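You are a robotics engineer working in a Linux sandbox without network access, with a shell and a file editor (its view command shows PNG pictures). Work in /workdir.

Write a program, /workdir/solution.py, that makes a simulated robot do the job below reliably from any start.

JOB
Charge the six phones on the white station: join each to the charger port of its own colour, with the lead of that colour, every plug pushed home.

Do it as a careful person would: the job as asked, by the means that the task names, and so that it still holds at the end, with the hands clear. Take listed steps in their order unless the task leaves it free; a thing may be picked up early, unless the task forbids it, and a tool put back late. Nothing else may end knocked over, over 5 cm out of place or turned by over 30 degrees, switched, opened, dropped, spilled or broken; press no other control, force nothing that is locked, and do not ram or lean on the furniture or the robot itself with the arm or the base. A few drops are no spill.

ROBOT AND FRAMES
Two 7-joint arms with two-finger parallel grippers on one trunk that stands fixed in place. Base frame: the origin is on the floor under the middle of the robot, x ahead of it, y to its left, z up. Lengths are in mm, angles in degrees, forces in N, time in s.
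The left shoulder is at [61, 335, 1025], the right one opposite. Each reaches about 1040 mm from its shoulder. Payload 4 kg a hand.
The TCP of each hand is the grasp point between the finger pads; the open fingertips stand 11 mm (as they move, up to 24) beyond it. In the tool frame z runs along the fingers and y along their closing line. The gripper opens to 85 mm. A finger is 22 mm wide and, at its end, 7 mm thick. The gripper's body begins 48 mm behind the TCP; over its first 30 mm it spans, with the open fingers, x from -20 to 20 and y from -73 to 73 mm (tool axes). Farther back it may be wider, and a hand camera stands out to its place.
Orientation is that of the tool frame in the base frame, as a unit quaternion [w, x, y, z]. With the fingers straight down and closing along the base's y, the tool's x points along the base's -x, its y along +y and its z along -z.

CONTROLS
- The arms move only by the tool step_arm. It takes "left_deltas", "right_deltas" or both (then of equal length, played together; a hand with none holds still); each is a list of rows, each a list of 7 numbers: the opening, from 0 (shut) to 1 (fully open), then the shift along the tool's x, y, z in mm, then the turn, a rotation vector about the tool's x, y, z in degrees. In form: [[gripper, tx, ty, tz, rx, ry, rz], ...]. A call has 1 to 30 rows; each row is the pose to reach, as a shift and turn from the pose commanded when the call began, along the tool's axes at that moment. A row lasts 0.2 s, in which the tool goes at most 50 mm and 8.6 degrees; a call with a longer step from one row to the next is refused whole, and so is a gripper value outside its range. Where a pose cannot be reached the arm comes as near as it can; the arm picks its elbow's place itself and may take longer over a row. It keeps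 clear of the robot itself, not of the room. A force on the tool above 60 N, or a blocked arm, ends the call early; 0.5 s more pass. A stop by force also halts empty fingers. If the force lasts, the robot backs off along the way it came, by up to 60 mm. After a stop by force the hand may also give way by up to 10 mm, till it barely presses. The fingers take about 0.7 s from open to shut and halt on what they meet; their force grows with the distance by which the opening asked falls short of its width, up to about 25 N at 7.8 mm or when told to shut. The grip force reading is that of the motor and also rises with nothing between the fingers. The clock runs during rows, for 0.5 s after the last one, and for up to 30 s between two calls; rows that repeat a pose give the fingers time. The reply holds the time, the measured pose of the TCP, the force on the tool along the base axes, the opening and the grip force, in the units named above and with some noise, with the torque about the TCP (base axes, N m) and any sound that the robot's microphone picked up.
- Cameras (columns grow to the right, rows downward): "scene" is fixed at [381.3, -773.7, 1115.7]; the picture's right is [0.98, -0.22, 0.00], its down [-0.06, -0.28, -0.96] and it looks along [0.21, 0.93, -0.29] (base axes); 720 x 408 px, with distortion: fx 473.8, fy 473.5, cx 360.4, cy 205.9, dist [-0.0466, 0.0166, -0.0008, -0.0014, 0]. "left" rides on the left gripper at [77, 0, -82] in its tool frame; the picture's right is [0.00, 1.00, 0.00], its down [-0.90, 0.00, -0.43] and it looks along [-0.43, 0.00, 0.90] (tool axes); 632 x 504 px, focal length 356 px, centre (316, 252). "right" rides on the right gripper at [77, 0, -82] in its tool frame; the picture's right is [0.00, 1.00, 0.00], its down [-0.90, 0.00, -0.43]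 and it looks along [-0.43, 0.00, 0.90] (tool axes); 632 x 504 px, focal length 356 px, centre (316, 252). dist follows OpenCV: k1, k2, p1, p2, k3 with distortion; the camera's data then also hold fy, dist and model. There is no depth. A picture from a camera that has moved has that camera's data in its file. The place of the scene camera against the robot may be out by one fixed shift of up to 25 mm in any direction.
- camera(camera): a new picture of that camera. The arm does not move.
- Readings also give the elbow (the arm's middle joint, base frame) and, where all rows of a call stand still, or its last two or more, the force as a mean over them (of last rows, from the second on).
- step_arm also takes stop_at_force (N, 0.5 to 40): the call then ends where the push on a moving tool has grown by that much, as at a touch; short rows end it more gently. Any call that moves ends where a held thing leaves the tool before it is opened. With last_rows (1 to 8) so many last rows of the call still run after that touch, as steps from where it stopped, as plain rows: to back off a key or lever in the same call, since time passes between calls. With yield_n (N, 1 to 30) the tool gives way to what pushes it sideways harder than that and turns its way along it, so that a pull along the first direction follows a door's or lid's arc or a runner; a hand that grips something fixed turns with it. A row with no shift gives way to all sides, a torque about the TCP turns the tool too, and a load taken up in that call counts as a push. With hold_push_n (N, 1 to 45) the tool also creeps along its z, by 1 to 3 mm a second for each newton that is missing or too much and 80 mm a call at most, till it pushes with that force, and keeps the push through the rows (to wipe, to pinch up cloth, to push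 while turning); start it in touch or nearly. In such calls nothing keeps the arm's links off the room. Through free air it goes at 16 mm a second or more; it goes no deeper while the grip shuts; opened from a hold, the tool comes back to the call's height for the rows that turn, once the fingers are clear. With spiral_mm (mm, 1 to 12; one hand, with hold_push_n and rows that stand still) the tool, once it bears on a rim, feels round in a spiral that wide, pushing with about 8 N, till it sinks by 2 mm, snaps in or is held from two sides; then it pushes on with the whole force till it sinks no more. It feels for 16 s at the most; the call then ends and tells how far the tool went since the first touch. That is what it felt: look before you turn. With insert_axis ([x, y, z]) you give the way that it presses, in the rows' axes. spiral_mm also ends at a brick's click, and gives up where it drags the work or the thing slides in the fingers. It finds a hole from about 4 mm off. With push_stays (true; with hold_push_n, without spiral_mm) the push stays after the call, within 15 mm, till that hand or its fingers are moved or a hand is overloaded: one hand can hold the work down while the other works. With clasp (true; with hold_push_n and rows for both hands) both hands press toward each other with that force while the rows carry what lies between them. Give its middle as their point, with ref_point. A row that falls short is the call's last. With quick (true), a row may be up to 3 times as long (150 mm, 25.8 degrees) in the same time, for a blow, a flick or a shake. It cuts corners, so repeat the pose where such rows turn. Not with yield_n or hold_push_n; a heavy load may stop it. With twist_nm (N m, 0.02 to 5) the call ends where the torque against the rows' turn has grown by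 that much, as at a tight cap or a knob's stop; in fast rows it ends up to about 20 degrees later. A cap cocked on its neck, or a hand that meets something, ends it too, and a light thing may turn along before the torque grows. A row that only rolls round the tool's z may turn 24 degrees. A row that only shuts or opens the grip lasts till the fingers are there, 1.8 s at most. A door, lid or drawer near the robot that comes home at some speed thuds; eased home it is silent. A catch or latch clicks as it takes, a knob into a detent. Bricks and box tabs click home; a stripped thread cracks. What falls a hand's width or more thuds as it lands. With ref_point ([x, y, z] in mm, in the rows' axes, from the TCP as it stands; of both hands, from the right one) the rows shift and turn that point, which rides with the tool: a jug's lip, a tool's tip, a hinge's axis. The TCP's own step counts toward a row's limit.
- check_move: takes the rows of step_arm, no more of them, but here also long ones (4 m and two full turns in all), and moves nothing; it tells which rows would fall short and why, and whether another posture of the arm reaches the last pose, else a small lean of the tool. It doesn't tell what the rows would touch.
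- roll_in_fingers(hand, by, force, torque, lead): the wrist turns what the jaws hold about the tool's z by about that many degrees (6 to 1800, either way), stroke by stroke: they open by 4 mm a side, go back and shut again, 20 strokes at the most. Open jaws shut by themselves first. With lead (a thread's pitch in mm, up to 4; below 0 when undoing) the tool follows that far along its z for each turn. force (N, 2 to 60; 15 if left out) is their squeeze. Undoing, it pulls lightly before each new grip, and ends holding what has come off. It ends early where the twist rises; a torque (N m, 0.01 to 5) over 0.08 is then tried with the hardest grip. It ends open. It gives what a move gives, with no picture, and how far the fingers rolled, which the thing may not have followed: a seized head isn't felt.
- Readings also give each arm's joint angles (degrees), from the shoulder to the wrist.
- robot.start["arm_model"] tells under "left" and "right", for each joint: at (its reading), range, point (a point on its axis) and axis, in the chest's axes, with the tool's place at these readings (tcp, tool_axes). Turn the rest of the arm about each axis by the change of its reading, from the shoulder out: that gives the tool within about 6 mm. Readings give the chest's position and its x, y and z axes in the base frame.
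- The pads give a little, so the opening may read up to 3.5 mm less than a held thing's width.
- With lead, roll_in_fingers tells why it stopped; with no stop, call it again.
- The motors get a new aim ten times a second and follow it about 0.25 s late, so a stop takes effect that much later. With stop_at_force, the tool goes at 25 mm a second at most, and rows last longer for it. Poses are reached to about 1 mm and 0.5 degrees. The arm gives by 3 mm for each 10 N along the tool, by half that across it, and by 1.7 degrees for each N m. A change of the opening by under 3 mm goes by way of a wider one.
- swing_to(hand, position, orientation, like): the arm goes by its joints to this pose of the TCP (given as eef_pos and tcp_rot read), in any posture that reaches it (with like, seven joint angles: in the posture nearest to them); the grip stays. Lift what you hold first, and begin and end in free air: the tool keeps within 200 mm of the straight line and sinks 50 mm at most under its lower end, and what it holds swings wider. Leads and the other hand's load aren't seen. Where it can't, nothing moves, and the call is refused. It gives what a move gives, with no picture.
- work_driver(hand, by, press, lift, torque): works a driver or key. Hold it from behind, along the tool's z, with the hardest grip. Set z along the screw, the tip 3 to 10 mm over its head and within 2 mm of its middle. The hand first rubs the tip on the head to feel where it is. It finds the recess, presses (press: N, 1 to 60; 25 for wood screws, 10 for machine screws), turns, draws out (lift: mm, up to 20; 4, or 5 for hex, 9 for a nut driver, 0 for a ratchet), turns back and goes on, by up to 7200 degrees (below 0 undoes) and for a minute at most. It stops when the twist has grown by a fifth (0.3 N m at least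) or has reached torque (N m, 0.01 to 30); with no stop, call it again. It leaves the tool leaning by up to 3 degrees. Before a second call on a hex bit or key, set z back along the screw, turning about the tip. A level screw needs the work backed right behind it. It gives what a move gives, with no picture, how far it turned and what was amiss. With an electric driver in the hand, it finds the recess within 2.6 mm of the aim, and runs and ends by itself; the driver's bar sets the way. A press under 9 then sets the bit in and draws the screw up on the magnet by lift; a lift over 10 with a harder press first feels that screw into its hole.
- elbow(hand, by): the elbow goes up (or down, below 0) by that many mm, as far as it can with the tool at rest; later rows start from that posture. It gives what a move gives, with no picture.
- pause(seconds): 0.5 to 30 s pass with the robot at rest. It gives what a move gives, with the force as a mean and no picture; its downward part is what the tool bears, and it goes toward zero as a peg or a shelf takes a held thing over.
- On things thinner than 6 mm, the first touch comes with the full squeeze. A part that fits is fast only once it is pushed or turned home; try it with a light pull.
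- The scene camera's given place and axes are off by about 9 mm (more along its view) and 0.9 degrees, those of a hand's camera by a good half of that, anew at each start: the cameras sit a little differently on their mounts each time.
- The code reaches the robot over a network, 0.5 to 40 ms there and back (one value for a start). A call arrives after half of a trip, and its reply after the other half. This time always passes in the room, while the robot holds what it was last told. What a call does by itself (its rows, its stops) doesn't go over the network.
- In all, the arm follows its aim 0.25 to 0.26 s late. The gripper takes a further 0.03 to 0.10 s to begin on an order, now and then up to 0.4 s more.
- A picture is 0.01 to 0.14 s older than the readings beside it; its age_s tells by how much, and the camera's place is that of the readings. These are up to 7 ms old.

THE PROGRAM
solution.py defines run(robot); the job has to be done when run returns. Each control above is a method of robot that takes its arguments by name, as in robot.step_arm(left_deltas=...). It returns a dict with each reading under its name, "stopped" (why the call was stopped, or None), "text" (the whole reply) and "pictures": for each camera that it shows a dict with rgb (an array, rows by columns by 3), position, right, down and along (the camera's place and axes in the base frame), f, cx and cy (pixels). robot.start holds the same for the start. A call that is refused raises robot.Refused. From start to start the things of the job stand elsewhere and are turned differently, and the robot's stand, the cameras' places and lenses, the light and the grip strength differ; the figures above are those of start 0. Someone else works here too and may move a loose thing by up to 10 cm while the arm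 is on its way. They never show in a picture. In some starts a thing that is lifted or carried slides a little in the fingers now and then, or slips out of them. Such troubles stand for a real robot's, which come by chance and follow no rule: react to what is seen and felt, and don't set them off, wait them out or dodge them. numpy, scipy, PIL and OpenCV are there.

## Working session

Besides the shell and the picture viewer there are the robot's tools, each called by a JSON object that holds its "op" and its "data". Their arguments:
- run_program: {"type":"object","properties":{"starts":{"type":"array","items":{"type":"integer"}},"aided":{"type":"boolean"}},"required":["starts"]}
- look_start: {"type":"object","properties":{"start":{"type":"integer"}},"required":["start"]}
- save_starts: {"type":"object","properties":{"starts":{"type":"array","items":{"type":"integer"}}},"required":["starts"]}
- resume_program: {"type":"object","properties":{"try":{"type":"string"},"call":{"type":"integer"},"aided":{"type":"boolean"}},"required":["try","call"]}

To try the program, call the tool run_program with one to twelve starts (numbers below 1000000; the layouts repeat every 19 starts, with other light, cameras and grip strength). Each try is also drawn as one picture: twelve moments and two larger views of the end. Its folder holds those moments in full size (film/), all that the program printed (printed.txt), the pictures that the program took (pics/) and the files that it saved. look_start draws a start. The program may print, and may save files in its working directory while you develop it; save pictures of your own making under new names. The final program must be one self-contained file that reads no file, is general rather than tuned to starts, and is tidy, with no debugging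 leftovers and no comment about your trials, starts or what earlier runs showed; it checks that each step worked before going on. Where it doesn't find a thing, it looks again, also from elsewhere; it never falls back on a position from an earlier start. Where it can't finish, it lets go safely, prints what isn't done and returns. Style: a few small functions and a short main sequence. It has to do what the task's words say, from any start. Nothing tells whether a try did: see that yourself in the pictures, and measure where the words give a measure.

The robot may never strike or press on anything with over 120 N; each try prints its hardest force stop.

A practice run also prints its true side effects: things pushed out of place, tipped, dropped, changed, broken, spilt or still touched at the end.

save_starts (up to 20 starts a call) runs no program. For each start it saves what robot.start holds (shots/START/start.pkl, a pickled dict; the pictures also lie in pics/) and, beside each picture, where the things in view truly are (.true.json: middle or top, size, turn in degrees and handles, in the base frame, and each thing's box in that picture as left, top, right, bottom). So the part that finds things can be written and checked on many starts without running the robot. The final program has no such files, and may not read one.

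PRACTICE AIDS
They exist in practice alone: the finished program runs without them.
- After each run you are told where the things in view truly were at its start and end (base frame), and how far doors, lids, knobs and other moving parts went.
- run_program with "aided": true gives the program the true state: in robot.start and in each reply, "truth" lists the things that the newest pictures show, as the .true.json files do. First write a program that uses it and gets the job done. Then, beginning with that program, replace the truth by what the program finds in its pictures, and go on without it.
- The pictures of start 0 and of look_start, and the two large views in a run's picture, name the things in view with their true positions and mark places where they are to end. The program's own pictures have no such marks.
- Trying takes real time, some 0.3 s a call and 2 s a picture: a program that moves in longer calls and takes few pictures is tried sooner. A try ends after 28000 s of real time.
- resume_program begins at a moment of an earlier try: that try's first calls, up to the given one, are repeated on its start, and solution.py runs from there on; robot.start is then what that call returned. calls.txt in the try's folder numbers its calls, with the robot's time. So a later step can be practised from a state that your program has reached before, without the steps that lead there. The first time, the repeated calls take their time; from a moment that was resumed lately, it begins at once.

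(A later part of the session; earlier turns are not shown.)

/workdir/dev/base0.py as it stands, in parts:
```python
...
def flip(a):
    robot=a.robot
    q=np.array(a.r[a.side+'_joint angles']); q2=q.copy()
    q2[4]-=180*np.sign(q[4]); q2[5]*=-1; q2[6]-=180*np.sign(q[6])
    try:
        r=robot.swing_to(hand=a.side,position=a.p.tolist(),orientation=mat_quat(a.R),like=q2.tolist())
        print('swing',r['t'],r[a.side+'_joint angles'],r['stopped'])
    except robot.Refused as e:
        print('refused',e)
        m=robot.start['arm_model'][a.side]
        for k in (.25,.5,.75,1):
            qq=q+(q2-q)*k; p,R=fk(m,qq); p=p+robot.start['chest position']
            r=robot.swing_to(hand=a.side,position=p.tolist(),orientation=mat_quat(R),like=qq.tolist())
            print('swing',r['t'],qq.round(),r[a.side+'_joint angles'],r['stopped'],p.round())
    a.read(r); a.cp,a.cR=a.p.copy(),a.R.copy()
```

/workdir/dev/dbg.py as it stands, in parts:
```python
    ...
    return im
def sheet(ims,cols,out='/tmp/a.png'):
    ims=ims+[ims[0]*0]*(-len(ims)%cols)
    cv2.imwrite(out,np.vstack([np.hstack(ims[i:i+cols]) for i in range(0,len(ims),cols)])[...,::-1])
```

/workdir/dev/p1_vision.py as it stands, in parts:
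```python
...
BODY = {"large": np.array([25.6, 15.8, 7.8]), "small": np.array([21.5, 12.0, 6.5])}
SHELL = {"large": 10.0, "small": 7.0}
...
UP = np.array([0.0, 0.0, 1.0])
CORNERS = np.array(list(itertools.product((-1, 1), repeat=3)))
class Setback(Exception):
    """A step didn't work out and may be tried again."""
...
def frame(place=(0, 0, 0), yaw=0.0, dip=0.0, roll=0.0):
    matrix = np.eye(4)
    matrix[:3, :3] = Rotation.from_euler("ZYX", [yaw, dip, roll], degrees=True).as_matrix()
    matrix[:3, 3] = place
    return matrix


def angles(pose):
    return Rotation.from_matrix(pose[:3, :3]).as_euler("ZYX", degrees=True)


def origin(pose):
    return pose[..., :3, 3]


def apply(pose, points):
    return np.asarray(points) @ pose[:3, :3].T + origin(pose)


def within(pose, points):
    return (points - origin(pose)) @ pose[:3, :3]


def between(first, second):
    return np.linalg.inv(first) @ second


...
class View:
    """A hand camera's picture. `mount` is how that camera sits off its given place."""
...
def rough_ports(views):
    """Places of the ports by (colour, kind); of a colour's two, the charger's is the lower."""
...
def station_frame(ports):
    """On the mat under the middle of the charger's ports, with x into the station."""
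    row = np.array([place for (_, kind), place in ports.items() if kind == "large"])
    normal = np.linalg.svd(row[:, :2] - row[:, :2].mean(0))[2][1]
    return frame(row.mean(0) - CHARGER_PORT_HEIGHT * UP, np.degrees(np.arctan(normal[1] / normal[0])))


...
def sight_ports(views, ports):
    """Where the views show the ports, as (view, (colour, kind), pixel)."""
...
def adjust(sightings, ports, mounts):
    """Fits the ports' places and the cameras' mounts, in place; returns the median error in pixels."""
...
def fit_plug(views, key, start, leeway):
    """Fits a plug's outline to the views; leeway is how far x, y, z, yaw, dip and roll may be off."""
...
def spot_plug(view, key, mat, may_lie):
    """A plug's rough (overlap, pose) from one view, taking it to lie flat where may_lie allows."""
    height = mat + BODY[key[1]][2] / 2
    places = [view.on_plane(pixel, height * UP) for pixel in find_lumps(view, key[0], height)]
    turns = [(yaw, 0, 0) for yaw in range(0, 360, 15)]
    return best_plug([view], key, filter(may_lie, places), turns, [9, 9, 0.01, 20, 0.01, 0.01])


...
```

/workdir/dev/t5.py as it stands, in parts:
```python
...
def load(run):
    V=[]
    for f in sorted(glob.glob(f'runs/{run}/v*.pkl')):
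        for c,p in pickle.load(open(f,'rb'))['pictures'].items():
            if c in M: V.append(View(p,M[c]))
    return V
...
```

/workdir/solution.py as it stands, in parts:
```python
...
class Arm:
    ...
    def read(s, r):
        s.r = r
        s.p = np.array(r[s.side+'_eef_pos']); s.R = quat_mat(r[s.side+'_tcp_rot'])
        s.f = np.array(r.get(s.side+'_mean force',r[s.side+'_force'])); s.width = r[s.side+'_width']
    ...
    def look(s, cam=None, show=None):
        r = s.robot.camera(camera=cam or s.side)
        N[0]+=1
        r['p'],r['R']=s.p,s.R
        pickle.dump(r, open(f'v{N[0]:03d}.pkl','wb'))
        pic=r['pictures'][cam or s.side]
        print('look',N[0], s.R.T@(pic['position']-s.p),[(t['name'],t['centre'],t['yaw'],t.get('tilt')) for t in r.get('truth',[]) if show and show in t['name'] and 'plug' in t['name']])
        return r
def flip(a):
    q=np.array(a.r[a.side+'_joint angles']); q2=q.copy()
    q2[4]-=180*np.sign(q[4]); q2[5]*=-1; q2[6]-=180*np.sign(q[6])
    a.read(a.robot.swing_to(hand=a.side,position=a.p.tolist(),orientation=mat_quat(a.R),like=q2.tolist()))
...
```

```bash
cd /workdir; cat > dev/p2_arm.py <<'E'


# ---------------------------------------------------------------- the arms

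# A hand's frame lies at the TCP, with x away from its camera and z up the fingers.
TOOL = frame(dip=180)
CAMERA = frame((-77, 0, 82), dip=64.5)
FINGERTIP, FINGER_WIDTH, FINGER_THICKNESS, FULL_OPENING = 23.7, 22.0, 7.0, 85.0


class Arm:
    def __init__(self, robot, side):
        self.robot, self.side = robot, side
        self.outward = 1 if side == "left" else -1
        model = robot.start["arm_model"][side]
        shoulder, elbow, wrist = np.array(model["point"])[[1, 3, 5]]
        self.shoulder = shoulder + robot.start["chest position"]
        self.span = np.linalg.norm(elbow - shoulder) + np.linalg.norm(wrist - elbow)
        self.wrist = np.linalg.norm(wrist - model["tcp"]) * UP
        self.rest = frame((400, 420 * self.outward, 1060), dip=-10)
        self.mount = np.eye(4)
        self.opening = FULL_OPENING
        self.read(robot.start)

    def read(self, reply):
        w, x, y, z = reply[self.side + "_tcp_rot"]
        tool = frame(reply[self.side + "_eef_pos"])
        tool[:3, :3] = Rotation.from_quat([x, y, z, w]).as_matrix()
        self.pose = tool @ TOOL
        self.width = reply[self.side + "_width"]
        self.joints = np.array(reply[self.side + "_joint angles"])
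        return reply

    def flip_wrist(self):
        """Takes the posture in which the hand can turn far to both sides."""
        like = self.joints * [1, 1, 1, 1, 1, -1, 1] - 180 * np.sign(self.joints) * [0, 0, 0, 0, 1, 0, 1]
        x, y, z, w = Rotation.from_matrix((self.pose @ TOOL)[:3, :3]).as_quat().tolist()
        self.read(self.robot.swing_to(hand=self.side, position=origin(self.pose).tolist(),
                                      orientation=[w, x, y, z], like=like.tolist()))

    def coordinates(self, pose):
        """Place and angles, with the yaw counted within the wrist's range."""
        yaw, dip, roll = angles(pose)
        middle = -35 * self.outward
        return np.r_[origin(pose), (yaw - middle + 180) % 360 + middle - 180, dip, roll]

    def path(self, goals, step, turn):
        poses, here = [], self.coordinates(self.pose)
        for goal in map(self.coordinates, goals):
            count = max(np.linalg.norm(goal[:3] - here[:3]) / step, np.linalg.norm(goal[3:] - here[3:]) / turn)
            poses += [frame(c[:3], *c[3:]) for c in np.linspace(here, goal, int(count) + 2)[1:]]
            here = goal
        return poses

    def rows(self, poses):
        changes = [between(self.pose @ TOOL, pose @ TOOL) for pose in poses]
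        rows = [np.r_[self.opening / FULL_OPENING, origin(change),
                      Rotation.from_matrix(change[:3, :3]).as_rotvec(degrees=True)].tolist() for change in changes]
        return {self.side + "_deltas": rows}

    def step(self, poses, **options):
        return self.read(self.robot.step_arm(**self.rows(poses), **options))

    def go(self, *goals, step=30.0, **options):
        """Moves through the goals; tells whether nothing stopped it."""
        poses = self.path(goals, step, 6) + [goals[-1]]
        return not any(self.step(poses[k:k + 24], **options)["stopped"] for k in range(0, len(poses), 24))

    def grip(self, opening):
        self.opening = opening
        self.step([self.pose] * 3)

    def spans(self, *poses):
        return all(np.linalg.norm(apply(pose, self.wrist) - self.shoulder) < self.span - 12 for pose in poses)

    def reaches(self, *goals):
        if not self.spans(*goals):
            return False
        return "fall short" not in self.robot.check_move(**self.rows(self.path(goals, 250, 45)))["text"]

    def look(self):
        return View(self.robot.camera(camera=self.side)["pictures"][self.side], self.mount)


def facing(target, distance, yaw=0.0, lean=0.0, roll=0.0):
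    """The hand's pose in which its camera looks at the target from that far."""
    return frame(target, yaw, -lean, roll) @ frame(dip=angles(CAMERA)[1]) @ frame((-distance, 0, 0)) @ np.linalg.inv(CAMERA)


def raised(pose, by):
    return frame(by * UP) @ pose


def fingertips(hand, opening):
    return apply(hand, CORNERS * [FINGER_WIDTH / 2, opening / 2 + FINGER_THICKNESS, 0] - FINGERTIP * UP)
E
cat > dev/p3_task.py <<'E'


# ---------------------------------------------------------------- the job

TRAVEL_HEIGHT = 125.0
STANDOFF = 32.0


class Job:
    def __init__(self, robot):
        self.arms = [Arm(robot, "right"), Arm(robot, "left")]
        self.ports, self.station, self.mat = {}, None, None
        self.last_seen, self.seated = {}, set()

    def use(self, arm):
        """Makes this the working arm; the other one goes to rest."""
        if arm is not self.arms[0]:
            self.travel(self.arms[0], self.arms[0].rest)
            self.arms.reverse()
        return arm

    def aloft(self, pose, height=TRAVEL_HEIGHT):
        return pose if self.mat is None else raised(pose, max(0, self.mat + height - pose[2, 3]))

    def travel(self, arm, goal, height=TRAVEL_HEIGHT, step=30.0):
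        if not arm.go(self.aloft(arm.pose, height), self.aloft(goal, height), goal, step=step):
            raise Setback("the hand was stopped on its way")

    def look_from(self, arm, poses):
        """A view from the first of these poses that is in reach."""
        for pose in poses:
            if arm.spans(pose) and self.use(arm).reaches(pose):
                self.travel(arm, pose)
                return arm.look()
        return None

    def survey(self):
        views = []
        for arm in list(self.arms):
            views += [self.look_from(arm, [frame((490, y * arm.outward, 960), dip=-20)]) for y in (240, 80)]
        self.ports = rough_ports(views)
        print('rough', len(self.ports))
        self.station = station_frame(self.ports)
        for arm in list(self.arms):
            target = apply(self.station, [10, 125 * arm.outward, 45])
            for yaw, lean, roll in ((40, 25, 0), (0, 15, 28), (0, 35, 0), (0, 0, 0), (0, 15, -28), (-40, 25, 0)):
                views.append(self.look_from(arm, [facing(target, 210, yaw * k, 35 + (lean - 35) * k, roll * k)
                                                  for k in (1, 0.8, 0.6, 0.4)]))
        views = [view for view in views if view]
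        self.ports = rough_ports(views)
        error = adjust(sight_ports(views, self.ports), self.ports, [arm.mount for arm in self.arms])
        self.station = station_frame(self.ports)
        self.mat = self.station[2, 3]
        print('survey', len(views), len(self.ports), error, origin(self.station), angles(self.station))

    def home(self, key):
        """A plug's pose when it is pushed home."""
        return frame(self.ports[key], angles(self.station)[0]) @ frame((-BODY[key[1]][0] / 2, 0, 0))

    def before_port(self, key, gap):
        return self.home(key) @ frame((-SHELL[key[1]] - gap, 0, 0))

    def may_lie(self, place):
        return -220 < within(self.station, place)[0] < -6

    def note_plugs(self, view, keys):
        found = []
        for key in keys:
            score, pose = spot_plug(view, key, self.mat, self.may_lie)
            if score > 0.74:
                self.last_seen[key] = pose
                found.append(key)
        return found

    def overview(self, along):
        target = apply(self.station, [-75, along, 0])
        for arm in list(self.arms):
            view = self.look_from(arm, [facing(target, 280, lean=lean) for lean in (-5, 5)])
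            if view:
                return view

    def search(self, key):
        first = within(self.station, origin(self.last_seen.get(key, self.home(key))))[1]
        for along in [first] + sorted(range(-360, 361, 180), key=lambda y: abs(y - first)):
            view = self.overview(along)
            if view and key in self.note_plugs(view, set(self.ports) - self.seated):
                return self.last_seen[key]
        raise Setback("it is nowhere to be seen")

    def grasp_pose(self, kind, plug, lean):
        yaw, dip, roll = angles(plug)
        plug = frame(origin(plug), yaw, dip, np.clip((roll + 45) % 90 - 45, -25, 25))
        tips = fingertips(frame(dip=-lean), 0)
        hand = plug @ frame((BODY[kind][0] / 2 - 2 - tips[:, 0].max(), 0, -3.5 - tips[:, 2].min()), dip=-lean)
        lacking = self.mat + 0.7 - fingertips(hand, BODY[kind][1] + 9)[:, 2].min()
        return hand @ frame(max(0, lacking) / hand[2, 2] * UP)

    def choose_grasp(self, key, plug, goal):
        for lean, arm in itertools.product((15, 25), list(self.arms)):
            hand = self.grasp_pose(key[1], plug, lean)
            end = goal @ between(plug, hand)
            way = [self.aloft(hand), hand, self.aloft(hand), self.aloft(end), end]
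            if arm.spans(*way) and self.use(arm).reaches(*way):
                return arm, lean
        raise Setback("no hand reaches it")

    def pick(self, key, goal):
        """Grips a plug; returns the arm and the plug's pose in the hand."""
        plug = self.search(key)
        arm, lean = self.choose_grasp(key, plug, goal)
        arm.opening = BODY[key[1]][1] + 9
        yaw = arm.coordinates(plug)[3]
        aside = -60 * np.sign(yaw)
        views = [self.look_from(arm, [facing(origin(plug), 200, yaw + k * aside, 15) for k in (1, -1, 0.5)])]
        self.travel(arm, raised(self.grasp_pose(key[1], plug, lean), 45))
        views.append(arm.look())
        score, plug = measure_plug(views, key, self.mat, origin(plug))
        if score < 0.6:
            raise Setback("it is no longer where it was")
        hand = self.grasp_pose(key[1], plug, lean)
        arm.go(raised(hand, 35), raised(hand, 14), step=15)
        arm.go(hand, step=2.5, stop_at_force=6)
        arm.grip(0)
        if abs(arm.width - BODY[key[1]][1]) > 2:
            arm.grip(BODY[key[1]][1] + 9)
            raise Setback("the fingers missed it")
        held = between(arm.pose, plug)
        return arm, frame(origin(held) * [1, 0, 1], dip=angles(held)[1])

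    def carry(self, arm, held, goal, height):
        self.travel(arm, goal @ np.linalg.inv(held), height, step=20)

    def let_go(self, arm, kind):
        arm.grip(BODY[kind][1] + 7)
        arm.go(arm.pose @ frame(25 * UP), self.aloft(arm.pose @ frame(25 * UP)), step=15)

    def lay_aside(self, key, goal):
        arm, held = self.pick(key, goal)
        self.carry(arm, held, raised(goal, 6), 70)
        arm.go(raised(goal, 0.5) @ np.linalg.inv(held), step=2.5, stop_at_force=5)
        self.let_go(arm, key[1])
        self.last_seen[key] = goal

    def plug_in(self, key):
        arm, held = self.pick(key, self.before_port(key, -18))
        self.carry(arm, held, self.before_port(key, STANDOFF), 100)
        view = arm.look()
        seen = between(arm.pose, fit_plug([view], key, arm.pose @ held, [2, 0.5, 0.5, 1, 1, 0.5]))
        print('held', origin(held), angles(held), 'seen', origin(seen), angles(seen))
        for gap in (12, 3):
            arm.go(self.before_port(key, gap) @ np.linalg.inv(held), step=8)
        reply = arm.step([arm.pose] * 3, hold_push_n=20, spiral_mm=4,
                         insert_axis=between(arm.pose @ TOOL, self.station)[:3, 0].tolist())
        print('inserted', key, reply.get("heard"), within(self.home(key), origin(arm.pose @ held)))
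        self.let_go(arm, key[1])
        self.seated.add(key)


def run(robot):
    job = Job(robot)
    for arm in job.arms:
        arm.flip_wrist()
        arm.go(arm.rest)
    job.survey()
    for colour, kind in PLAN:
        if kind == "aside":
            plug = within(job.station, origin(job.search((colour, "small"))))
            job.lay_aside((colour, "small"), job.station @ frame((-50, plug[1] - 165, 3.5), -45))
        else:
            job.plug_in((colour, kind))
    job.overview(0)
    job.travel(job.arms[0], job.arms[0].rest)

PLAN = [("red", "aside"), ("red", "large"), ("red", "small"), ("yellow", "large"), ("yellow", "small"),
        ("purple", "aside"), ("purple", "large"), ("orange", "large"), ("purple", "small"), ("orange", "small"),
        ("blue", "large"), ("pink", "large"), ("pink", "small"), ("blue", "small")]
E
cat > dev/p9_debug.py <<'E'


# ======== development logging ========
import pickle, time as _time
np.set_printoptions(precision=2, suppress=True, linewidth=200)
_D = {'n': 0, 'truth': {}, 't': 0, 'calls': 0, 'key': None}
class _Spy:
    def __init__(s, robot): s._r = robot; s.start = robot.start; s.Refused = robot.Refused
    def __getattr__(s, name):
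        def call(**kw):
            r = getattr(s._r, name)(**kw)
            _D['calls'] += 1; _D['t'] = r.get('t', _D['t']); _D['last'] = r
            if name == 'camera' and 'truth' in r: _D['truth'] = {t['name']: t for t in r['truth']}
            extra = [l[:170] for l in r['text'].split('\n') if not l.startswith(('t:', 'left_', 'right_', 'chest', 'taken', 'every row', 'left joints', 'right joints'))]
            extra = [l.replace('; the commanded pose is now the measured one', '') for l in extra]
            if extra: print('   #', _D['calls'], _D['t'], name, extra)
            for h in ('left', 'right'):
                if np.linalg.norm(r.get(h + '_force', 0)) > 4 and 'spiral_mm' not in kw: print('   #', _D['calls'], 'force', h, r[h + '_force'], r[h + '_eef_pos'])
            return r
        return call
def _tr(key):
    t = _D['truth'].get(f'{key[1]} {key[0]} plug')
    return t and (t['centre'], (t['yaw'] + 270) % 360 - 180, 90 - t.get('tilt', 0))
_look = Arm.look
def _look2(self):
    v = _look(self); _D['n'] += 1; v.n = _D['n']
    pic = dict(_D['last']['pictures'][self.side]); pic['rgb'] = cv2.imencode('.png', pic['rgb'])[1]
    pickle.dump(dict(pic=pic, mount=self.mount, hand=self.pose, side=self.side, width=self.width, truth=_D['truth'], key=_D['key'], call=_D['calls']), open(f'v{v.n:03d}.pkl', 'wb'))
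    return v
Arm.look = _look2
_mp = measure_plug
def measure_plug(views, key, *a):
    s, p = _mp(views, key, *a)
    print('  measure', [v.n for v in views], key, round(s, 2), None if p is None else np.r_[origin(p), angles(p)].round(1), _tr(key) or '')
    return s, p
def _wrap(name):
    f = getattr(Job, name)
    def g(self, *a, **k):
        if a and isinstance(a[0], tuple): _D['key'] = a[0]
        print(f'[{_D["calls"]} t={_D["t"]} v={_D["n"]}]', name, *[x for x in a if isinstance(x, (tuple, str))])
        try: return f(self, *a, **k)
        finally: pickle.dump(dict(ports=self.ports, station=self.station, mounts={a.side: a.mount for a in self.arms}, seated=self.seated, last_seen=self.last_seen, first=self.arms[0].side), open(f'job{_D["calls"]:04d}.pkl', 'wb'))
    setattr(Job, name, g)
for _n in ('survey', 'plug_in', 'lay_aside'): _wrap(_n)
_run = run
def run(robot):
    t = _time.time()
    try: _run(_Spy(robot))
    finally: print('real', round(_time.time() - t), 'sim', _D['t'], 'pics', _D['n'])
E
cat > dev/build.sh <<'E'
cd /workdir; cat dev/p1_vision.py dev/p2_arm.py dev/p3_task.py > solution.py
[ "$1" = final ] || cat dev/p9_debug.py >> solution.py
python3 -c "import solution"
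E
sh dev/build.sh
```

```text
(no output)
```

{"op": "run_program", "data": {"starts": [0], "aided": true}}

```text
start 0: the program crashed; ended at 178 s after 112 calls; force stops 0; side effects: none; picture: runs/007_start0/film.png
truly, at the start (base frame, mm): red lead middle [633.0, -112.0, 770.0]; large red plug middle [614.0, -18.0, 772.0], turned 0.0 degrees; small red plug middle [654.0, -22.0, 771.0], turned 0.0 degrees; yellow lead middle [561.0, -325.0, 770.0]; large yellow plug middle [541.0, -231.0, 772.0], turned 0.0 degrees; small yellow plug middle [581.0, -235.0, 771.0], turned 0.0 degrees; blue lead middle [634.0, 100.0, 770.0]; large blue plug middle [615.0, 195.0, 772.0], turned 0.0 degrees; small blue plug middle [655.0, 191.0, 771.0], turned 0.0 degrees; pink lead middle [562.0, 101.0, 770.0]; large pink plug middle [543.0, 195.0, 772.0], turned 0.0 degrees; small pink plug middle [583.0, 191.0, 771.0], turned 0.0 degrees; purple lead middle [633.0, -325.0, 770.0]; large purple plug middle [613.0, -231.0, 772.0], turned 0.0 degrees; small purple plug middle [653.0, -235.0, 771.0], turned 0.0 degrees; orange lead middle [562.0, -112.0, 770.0]
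truly, at the end (base frame, mm): red lead middle [597.0, -41.0, 779.0]; large red plug middle [676.0, 10.0, 789.0], turned -90.0 degrees; small red plug middle [596.0, -75.0, 778.0], turned -175.0 degrees; yellow lead middle [561.0, -325.0, 770.0]; large yellow plug middle [541.0, -231.0, 772.0], turned 0.0 degrees; small yellow plug middle [581.0, -235.0, 771.0], turned 0.0 degrees; blue lead middle [634.0, 100.0, 770.0]; large blue plug middle [615.0, 195.0, 772.0], turned 0.0 degrees; small blue plug middle [655.0, 191.0, 771.0], turned 0.0 degrees; pink lead middle [562.0, 101.0, 770.0]; large pink plug middle [543.0, 195.0, 772.0], turned 0.0 degrees; small pink plug middle [583.0, 191.0, 771.0], turned 0.0 degrees; purple lead middle [633.0, -325.0, 770.0]; large purple plug middle [613.0, -231.0, 772.0], turned 0.0 degrees; small purple plug middle [653.0, -235.0, 771.0], turned 0.0 degrees; orange lead middle [562.0, -112.0, 770.0]
[4 t=34.0 v=0] survey
rough 12
survey 16 12 0.1077474575008184 [688.38 -92.94 767.68] [-0.29  0.    0.  ]
[57 t=89.0 v=17] lay_aside ('red', 'small')
  measure [19, 20] ('red', 'small') 0.9 [653.4 -20.9 770.9  90.8   0.    0. ] ([654.0, -22.0, 771.0], 90.0, 0)
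[74 t=118.5 v=20] plug_in ('red', 'large')
  measure [22, 23] ('red', 'large') 0.92 [615.2 -24.4 771.6  92.8   0.    0. ] ([616.0, -24.0, 772.0], 93.0, 0)
held [  1.46   0.   -23.92] [ 0.   15.04  0.  ] seen [  2.6    0.49 -23.72] [ 2.96 15.25  1.02]
   # 91 146.6 step_arm ['the right tool went since the first touch: [8.2, 0.1, 1.7]', 'heard: snap', 'stopped in row 3 (right hand): it sank and bears again, or is held from two sides']
inserted ('red', 'large') snap [-0.51  0.56  0.36]
[93 t=149.8 v=24] plug_in ('red', 'small')
real 327 sim 177.8 pics 30
Traceback (most recent call last):
  File "solution.py", line 676, in run
    try: _run(_Spy(robot))
         ~~~~^^^^^^^^^^^^^
  File "solution.py", line 622, in run
    job.plug_in((colour, kind))
    ~~~~~~~~~~~^^^^^^^^^^^^^^^^
  File "solution.py", line 669, in g
    try: return f(self, *a, **k)
                ~^^^^^^^^^^^^^^^
  File "solution.py", line 597, in plug_in
    arm, held = self.pick(key, self.before_port(key, -18))
                ~~~~~~~~~^^^^^^^^^^^^^^^^^^^^^^^^^^^^^^^^^
  File "solution.py", line 561, in pick
    plug = self.search(key)
  File "solution.py", line 540, in search
    raise Setback("it is nowhere to be seen")
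<run_path>.Setback: it is nowhere to be seen
```

```bash
cd /workdir; cat > dev/show.py <<'E'
import sys,pickle,numpy as np,cv2,glob
# show.py run cols scale n n:crop ...
run=glob.glob(f'/workdir/runs/{int(sys.argv[1]):03d}_*')[0]; cols=int(sys.argv[2]); sc=float(sys.argv[3]); ims=[]
for a in sys.argv[4:]:
    n,*c=a.split(':'); d=pickle.load(open(f'{run}/v{int(n):03d}.pkl','rb'))
    im=cv2.imdecode(d['pic']['rgb'],1)[...,::-1]
    if c: c=[int(x) for x in c[0].split(',')]; im=im[c[1]:c[3],c[0]:c[2]]
    im=cv2.resize(im,None,fx=sc,fy=sc,interpolation=cv2.INTER_CUBIC if sc>1 else cv2.INTER_AREA)
    cv2.putText(im,n+d['side'][0],(3,14),0,.5,(0,255,255),1); ims.append(im)
h=max(i.shape[0] for i in ims); w=max(i.shape[1] for i in ims)
o=np.zeros(((len(ims)+cols-1)//cols*h,cols*w,3),np.uint8)
for k,i in enumerate(ims): o[k//cols*h:k//cols*h+i.shape[0],k%cols*w:k%cols*w+i.shape[1]]=i
cv2.imwrite('/tmp/a.png',o)
E
python3 dev/show.py 7 3 0.8 19 21 22 24 25 26
```

```text
(no output)
```

View /tmp/a.png

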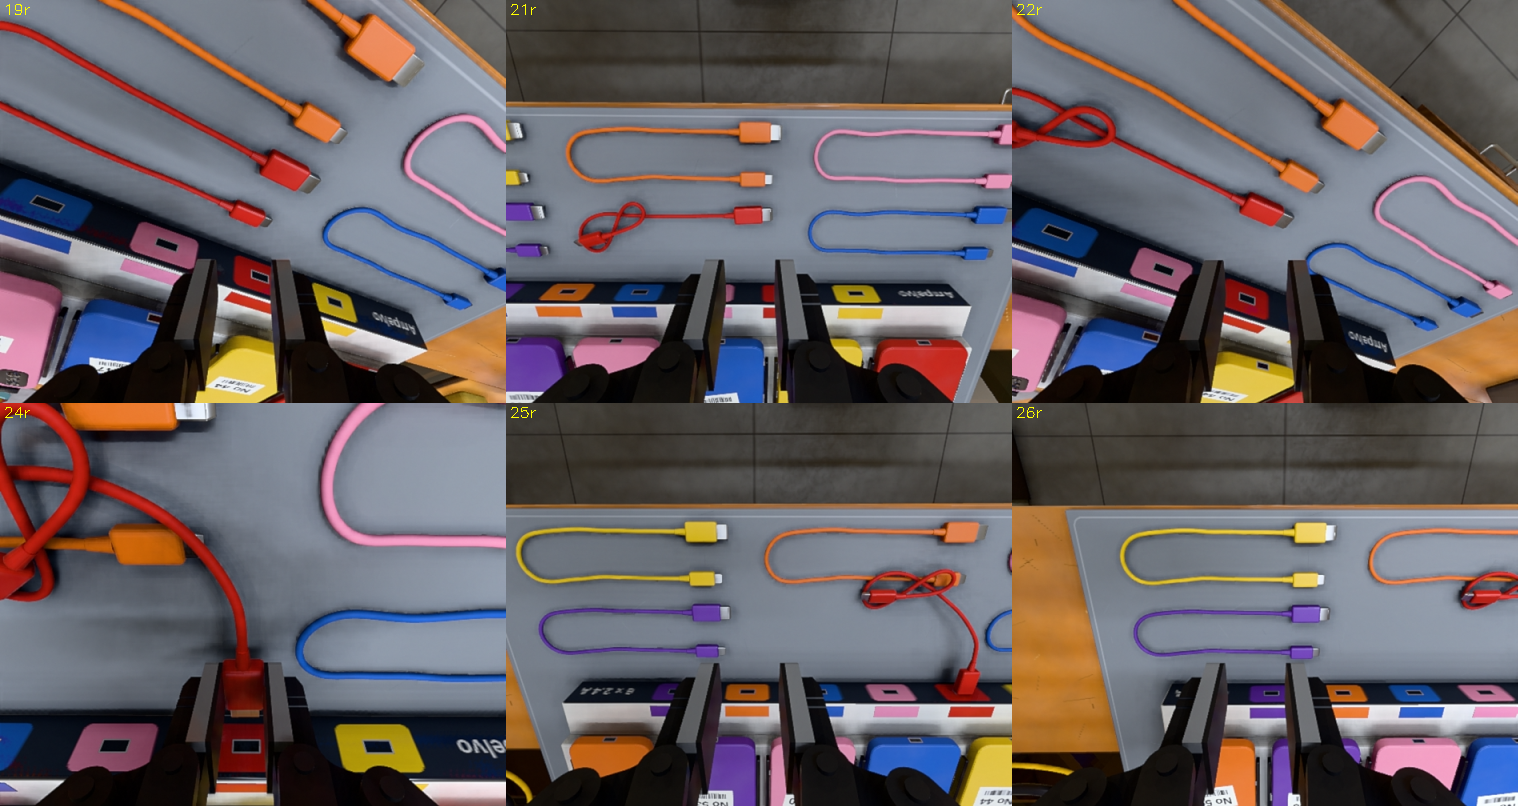

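```bash
cd /workdir; ls; ls dev runs; cat dev/build.sh; cat dev/p1_vision.py
```

```text
dev
mont.py
pics
runs
shots
solution.py
start0
dev:
base0.py
base1.py
build.sh
cal0.pkl
dbg.py
p1_vision.py
p2_arm.py
p3_task.py
p9_debug.py
show.py
t1.py
t2.py
t3.py
t4.py
t5.py
t6.py
tile.py
vis.py
vis_old.py

runs:
002_start0
003_start0
004_start0
005_start0
006_start0
007_start0
cd /workdir; cat dev/p1_vision.py dev/p2_arm.py dev/p3_task.py > solution.py
[ "$1" = final ] || cat dev/p9_debug.py >> solution.py
python3 -c "import solution"
"""Joins six phones to the charger ports of their colours with the leads of those colours.

Lengths are in mm, angles in degrees. Frames are 4 x 4 matrices in the base frame. A plug's frame
lies in the middle of its coloured body, with x toward its metal shell and y across its width.
"""
import itertools

import cv2
import numpy as np
from scipy import ndimage
from scipy.optimize import least_squares
from scipy.spatial.transform import Rotation
from scipy.special import ndtr

# Lowest and highest hue, lowest and highest saturation.
COLOURS = {"red": (351, 373, 0.45, 1), "orange": (13, 37, 0.4, 1), "yellow": (37, 66, 0.33, 1),
           "blue": (200, 243, 0.45, 1), "purple": (246, 300, 0.36, 1), "pink": (305, 355, 0.19, 0.7)}
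# Large plugs fit the charger and small ones the phones.
BODY = {"large": np.array([25.6, 15.8, 7.8]), "small": np.array([21.5, 12.0, 6.5])}
SHELL = {"large": 10.0, "small": 7.0}
SLEEVE = np.array([12.0, 4.6, 4.6])
SLOT = {"large": np.array([13.1, 5.3]), "small": np.array([9.5, 3.6])}
RIM, ROUNDING = 0.7, 1.5
CHARGER_PORT_HEIGHT = 20.6
UP = np.array([0.0, 0.0, 1.0])
CORNERS = np.array(list(itertools.product((-1, 1), repeat=3)))


class Setback(Exception):
    """A step didn't work out and may be tried again."""


# ---------------------------------------------------------------- geometry

def unit(v):
    return v / np.linalg.norm(v, axis=-1, keepdims=True)


def frame(place=(0, 0, 0), yaw=0.0, dip=0.0, roll=0.0):
    matrix = np.eye(4)
    matrix[:3, :3] = Rotation.from_euler("ZYX", [yaw, dip, roll], degrees=True).as_matrix()
    matrix[:3, 3] = place
    return matrix


def angles(pose):
    return Rotation.from_matrix(pose[:3, :3]).as_euler("ZYX", degrees=True)


def origin(pose):
    return pose[..., :3, 3]


def apply(pose, points):
    return np.asarray(points) @ pose[:3, :3].T + origin(pose)


def within(pose, points):
    return (points - origin(pose)) @ pose[:3, :3]


def between(first, second):
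    return np.linalg.inv(first) @ second


def meet(places, rays):
    """The point nearest to all the rays."""
    across = np.eye(3) - rays[:, :, None] * rays[:, None, :]
    return np.linalg.lstsq(across.sum(0), np.einsum("nij,nj->i", across, places), rcond=None)[0]


def sample(image, pixels):
    return ndimage.map_coordinates(np.float32(image), [pixels[..., 1], pixels[..., 0]], order=1)


class View:
    """A hand camera's picture. `mount` is how that camera sits off its given place."""

    def __init__(self, picture, mount):
        self.rgb, self.mount = picture["rgb"], mount
        self.f, self.middle = picture["f"], np.array([picture["cx"], picture["cy"]]) - 0.5
        self.given = frame(picture["position"])
        axes = np.column_stack([picture[name] for name in ("right", "down", "along")])
        self.given[:3, :3] = Rotation.from_matrix(axes).as_matrix()
        self.channels = cv2.split(np.float32(self.rgb))
        hue, saturation, self.value = cv2.split(cv2.cvtColor(np.float32(self.rgb) / 255, cv2.COLOR_RGB2HSV))
        vivid = self.value * saturation > 0.09
        self.masks = {colour: vivid & ((hue - h0) % 360 < h1 - h0) & (saturation > s0) & (saturation <= s1)
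                      for colour, (h0, h1, s0, s1) in COLOURS.items()}

    @property
    def pose(self):
        return self.given @ self.mount

    @property
    def place(self):
        return origin(self.pose)

    def project(self, points):
        local = within(self.pose, points)
        return self.middle + self.f * local[..., :2] / np.maximum(local[..., 2:], 1)

    def rays(self, pixels):
        flat = (pixels - self.middle) / self.f
        return unit(np.concatenate([flat, np.ones_like(flat[..., :1])], -1) @ self.pose[:3, :3].T)

    def on_plane(self, pixels, point, normal=UP):
        rays = self.rays(pixels)
        return self.place + rays * ((point - self.place) @ normal / (rays @ normal))[..., None]

    def tint(self, colour, pixels):
        """How strongly these pixels show that colour, in light or shade."""
        weights = np.cos(np.radians(np.mean(COLOURS[colour][:2]) - np.array([0, 120, 240])))
        rgb = np.stack([sample(channel, pixels) for channel in self.channels], -1)
        return rgb @ weights / (rgb.max(-1) + 25)


# ---------------------------------------------------------------- finding the ports

def find_slots(view):
    """Dark slots with one colour beyond both ends, as (colour, pixel, length in pixels)."""
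    closed = cv2.morphologyEx(view.value, cv2.MORPH_CLOSE, np.ones((21, 21), np.uint8))
    labels, _ = ndimage.label(view.value < 0.5 * closed, np.ones((3, 3)))
    slots = []
    for index, box in enumerate(ndimage.find_objects(labels), 1):
        pixels = np.argwhere(labels[box] == index)[:, ::-1] + [box[1].start, box[0].start]
        if not 8 <= len(pixels) <= 900:
            continue
        spread, axes = np.linalg.eigh(np.cov(pixels.T))
        width, length = np.sqrt(12 * spread + 1)
        if len(pixels) < 0.75 * width * length or length < 1.3 * width:
            continue
        beyond = np.array([0.65, 0.8, 0.95]) * length + 2
        ends = pixels.mean(0) + np.outer(np.r_[beyond, -beyond], axes[:, 1])
        slots += [(colour, pixels.mean(0), length) for colour, mask in view.masks.items()
                  if sample(mask, ends).mean() > 0.75]
    return slots


def best_crossings(sightings):
    """The two points on which most of these (camera place, ray, apparent length) of slots agree."""
    places, rays, lengths = map(np.array, zip(*sightings))
    options = []
    for pair in map(list, itertools.combinations(range(len(rays)), 2)):
        if rays[pair[0]] @ rays[pair[1]] < 0.98:
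            offsets = meet(places[pair], rays[pair]) - places
            miss = np.linalg.norm(np.cross(offsets, rays), axis=1)
            size = lengths * np.sum(offsets * rays, 1)
            agree = (miss < 12) & (size > 5) & (size < 19)
            if agree[pair].all():
                options.append((np.sum(15 - miss[agree]), agree))
    points, used = [], np.zeros(len(rays), bool)
    for _, agree in sorted(options, key=lambda option: -option[0]):
        if not (agree & used).any():
            points.append(meet(places[agree], rays[agree]))
            used |= agree
    return points[:2]


def rough_ports(views):
    """Places of the ports by (colour, kind); of a colour's two, the charger's is the lower."""
    slots = [(view, *slot) for view in views for slot in find_slots(view)]
    ports = {}
    for colour in COLOURS:
        own = [(view.place, view.rays(pixel), length / view.f) for view, c, pixel, length in slots if c == colour]
        points = best_crossings(own) if own else []
        if len(points) == 2:
            ports[colour, "large"], ports[colour, "small"] = sorted(points, key=lambda point: point[2])
    return ports


def station_frame(ports):
    """On the mat under the middle of the charger's ports, with x into the station."""
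    row = np.array([place for (_, kind), place in ports.items() if kind == "large"])
    normal = np.linalg.svd(row[:, :2] - row[:, :2].mean(0))[2][1]
    return frame(row.mean(0) - CHARGER_PORT_HEIGHT * UP, np.degrees(np.arctan(normal[1] / normal[0])))


def exact_slot(view, pixel, port, kind, station):
    """The pixel of a slot's middle, from fitting a dark slot with a bright rim; None if that doesn't fit."""
    inward, face = station[:3, 0], station[:3, 1:3]
    middle = view.on_plane(pixel, port, inward)
    grid = np.round(pixel) + np.mgrid[-35:36, -30:31].reshape(2, -1).T
    flat = (view.on_plane(grid, port, inward) - middle) @ face
    pixel_size = np.linalg.norm((view.on_plane(pixel + np.eye(2), port, inward) - middle) @ face, axis=0)
    half = SLOT[kind] / 2
    near = (np.abs(flat) < half + RIM + [2.5, 1.2]).all(1)
    grid, flat = grid[near].astype(int), flat[near]
    if len(grid) < 40 or grid.min() < 0 or (grid.max(0) >= view.rgb.shape[1::-1]).any():
        return None
    seen = view.rgb[grid[:, 1], grid[:, 0]].astype(float)

    def misfit(x):
        off, blur = flat - x[:2], x[2] * pixel_size
        inner, outer = [(ndtr((h - off) / blur) - ndtr((-h - off) / blur)).prod(1) for h in (half, half + RIM)]
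        parts = np.column_stack([inner, outer - inner, 1 - outer, (1 - outer) * off[:, 1]])
        return (parts @ np.linalg.lstsq(parts, seen, rcond=None)[0] - seen).ravel()

    fit = least_squares(misfit, [0, 0, 0.8], max_nfev=30)
    if np.sum(fit.fun ** 2) > 0.3 * np.sum((seen - seen.mean(0)) ** 2) or np.abs(fit.x[:2]).max() > 2:
        return None
    return view.project(middle + face @ fit.x[:2])


def sight_ports(views, ports):
    """Where the views show the ports, as (view, (colour, kind), pixel)."""
    station, sightings = station_frame(ports), []
    for view in views:
        for (colour, pixel, _), kind in itertools.product(find_slots(view), BODY):
            port = ports.get((colour, kind))
            if port is not None and np.linalg.norm(np.cross(port - view.place, view.rays(pixel))) < 12:
                sightings.append((view, (colour, kind), exact_slot(view, pixel, port, kind, station)))
    return [sighting for sighting in sightings if sighting[2] is not None]


def adjust(sightings, ports, mounts):
    """Fits the ports' places and the cameras' mounts, in place; returns the median error in pixels."""

    def misfit(x):
        offsets = x[:6 * len(mounts)].reshape(-1, 6)
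        for mount, offset in zip(mounts, offsets):
            mount[:] = frame(offset[:3], *offset[3:])
        ports.update(zip(ports, x[offsets.size:].reshape(-1, 3).copy()))
        errors = [view.project(ports[key]) - pixel for view, key, pixel in sightings]
        return np.concatenate(errors + list(offsets * np.repeat([0.02, 0.2], 3)))

    x = np.concatenate([np.r_[origin(mount), angles(mount)] for mount in mounts] + list(ports.values()))
    x = least_squares(misfit, x, loss="soft_l1", f_scale=2).x
    x = least_squares(misfit, x, loss="cauchy", f_scale=0.4).x
    return np.median(np.abs(misfit(x)))


# ---------------------------------------------------------------- finding the plugs

def find_lumps(view, colour, height):
    """Pixels amid patches of that colour that, lying at that height, would be about as thick as a plug."""
    mask = cv2.morphologyEx(np.uint8(view.masks[colour]), cv2.MORPH_CLOSE, np.ones((3, 3), np.uint8))
    rays = view.rays(np.indices(mask.shape)[::-1].transpose(1, 2, 0))
    depth = (view.place[2] - height) / np.maximum(-rays[..., 2], 0.05) * (rays @ view.pose[:3, 2])
    radius = cv2.distanceTransform(mask, cv2.DIST_L2, 5) * depth / view.f
    labels, _ = ndimage.label((radius > 4) & (rays[..., 2] < -0.35))
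    lumps = []
    for index, box in enumerate(ndimage.find_objects(labels), 1):
        own = labels[box] == index
        if 8 < np.sum((depth[box][own] / view.f) ** 2) < 600:
            weights = (radius[box] - 4) * own
            lumps.append(np.add(ndimage.center_of_mass(weights)[::-1], [box[1].start, box[0].start]))
    return lumps


def overlap(view, key, poses):
    """For each of these nearby poses, how well a plug's outline covers its colour in the view, from 0 to 1."""
    colour, kind = key
    middle = origin(poses).mean(0)
    scale = view.f / np.linalg.norm(middle - view.place)
    pixels = view.project(middle) + np.mgrid[-28:28:1.2, -28:28:1.2].reshape(2, -1).T * scale
    coloured = sample(view.masks[colour], pixels) > 0.5
    inverse = np.float32(1 / (view.rays(pixels) @ poses[:, :3, :3] + 1e-9))
    eyes = np.float32(np.einsum("ni,nij->nj", view.place - origin(poses), poses[:, :3, :3]))[:, None]

    def hits(size, back=0.0):
        centre, half = (np.float32([-back, 0, 0]) - eyes) * inverse, np.float32(size / 2) * np.abs(inverse)
        return (centre - half).max(2) < (centre + half).min(2)

    plug = hits(BODY[kind] - 0.4) | hits(SLEEVE, (BODY[kind][0] + SLEEVE[0]) / 2)
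    return np.sum(plug & coloured, 1) / np.maximum(np.sum(plug | coloured & hits(BODY[kind] + 10), 1), 1)


def outline(eye, kind):
    """Points on the edges that bound a plug's body as seen from there, and their normals, in its frame."""
    core = BODY[kind] / 2 - ROUNDING
    points, normals = [], []
    for axis, count in zip(np.eye(3), (13, 11, 4)):
        for corner in CORNERS[CORNERS @ axis > 0] - axis:
            normal = unit(np.cross(eye - corner * core, axis))
            normal *= np.sign(normal @ corner)
            if (normal * corner >= 0).all():
                points += [(corner + t * axis) * core + ROUNDING * normal for t in np.linspace(-1, 1, count)]
                normals += [normal] * count
    points, normals = np.array(points), np.array(normals)
    sleeve = np.outer(np.linspace(0, SLEEVE[0], 7) + BODY[kind][0] / 2, [-1, 0, 0])
    clear = np.linalg.norm(np.cross(sleeve[:, None] - eye, unit(points - eye)), axis=2).min(0) > 3.3
    return points[clear], normals[clear]


def find_edges(view, key, pose, reach):
    """Pairs outline points with the colour's edge within reach, as (points, pixels, outward directions)."""
    colour, kind = key
    points, normals = outline(within(pose, view.place), kind)
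    pixels = view.project(apply(pose, points))
    outward = view.project(apply(pose, points + normals)) - pixels
    span = max(3.0, reach * np.linalg.norm(outward, axis=1).mean())
    outward, steps = unit(outward), np.arange(-span, span, 0.25)
    lines = pixels[:, None] + steps[:, None] * outward[:, None]
    drop = -ndimage.gaussian_filter1d(view.tint(colour, lines), 4, order=1, mode="nearest")
    drop *= sample(view.masks[colour], lines - 2.5 * outward[:, None]) > 0.5
    best = drop.argmax(1)
    good = (drop.max(1) > 0.008) & (best > 0) & (best < len(steps) - 1)
    return points[good], (pixels + steps[best, None] * outward)[good], outward[good]


def fit_plug(views, key, start, leeway):
    """Fits a plug's outline to the views; leeway is how far x, y, z, yaw, dip and roll may be off."""
    def moved(x):
        return start @ frame(x[:3], *x[3:])

    def misfit(x, edges):
        pose = moved(x)
        errors = np.concatenate([np.sum((view.project(apply(pose, points)) - pixels) * outward, 1)
                                 for view, (points, pixels, outward) in zip(views, edges)])
        return np.r_[np.sign(errors) * np.sqrt(np.log1p(errors ** 2)), x / leeway]

    x = np.zeros(6)
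    for reach in (4, 2, 1):
        x = least_squares(misfit, x, args=([find_edges(view, key, moved(x), reach) for view in views],)).x
    return moved(x)


def best_plug(views, key, places, turns, leeway):
    """The (overlap, pose) of the plug that fits the views best, starting from these places and turns."""
    best = (0.0, None)
    turns = np.array([frame((0, 0, 0), *turn) for turn in turns])
    for place in places:
        poses = frame(place) @ turns
        scores = np.mean([overlap(view, key, poses) for view in views], 0)
        for start in poses[np.argsort(-scores)[:3]]:
            pose = fit_plug(views, key, start, leeway)
            score = np.mean([overlap(view, key, pose[None]) for view in views])
            if score > best[0]:
                best = (score, pose)
    return best


def spot_plug(view, key, mat, may_lie):
    """A plug's rough (overlap, pose) from one view, taking it to lie flat where may_lie allows."""
    height = mat + BODY[key[1]][2] / 2
    places = [view.on_plane(pixel, height * UP) for pixel in find_lumps(view, key[0], height)]
    turns = [(yaw, 0, 0) for yaw in range(0, 360, 15)]
    return best_plug([view], key, filter(may_lie, places), turns, [9, 9, 0.01, 20, 0.01, 0.01])


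def measure_plug(views, key, mat, near):
    """A plug's (overlap, pose) from two close views, however it lies."""
    eyes = np.array([view.place for view in views])
    rays = [[view.rays(pixel) for pixel in find_lumps(view, key[0], near[2])] for view in views]
    places = []
    for pair in map(np.array, itertools.product(*rays)):
        place = meet(eyes, pair)
        if np.linalg.norm(place - near) < 45 and np.abs(np.cross(place - eyes, pair)).max() < 4:
            places.append(place)
    turns = itertools.product(range(0, 360, 15), (-20, 0, 20, 45, 70), (-30, 0, 30, 90))
    score, pose = best_plug(views, key, places, turns, [9, 9, 9, 20, 20, 20])
    if pose is not None:
        level = frame([*origin(pose)[:2], mat + BODY[key[1]][2] / 2], angles(pose)[0])
        if abs(pose[2, 3] - level[2, 3]) < 1.5 and abs(pose[2, 0]) < 0.06 and abs(pose[2, 1]) < 0.2:
            pose = level
    return score, pose
```

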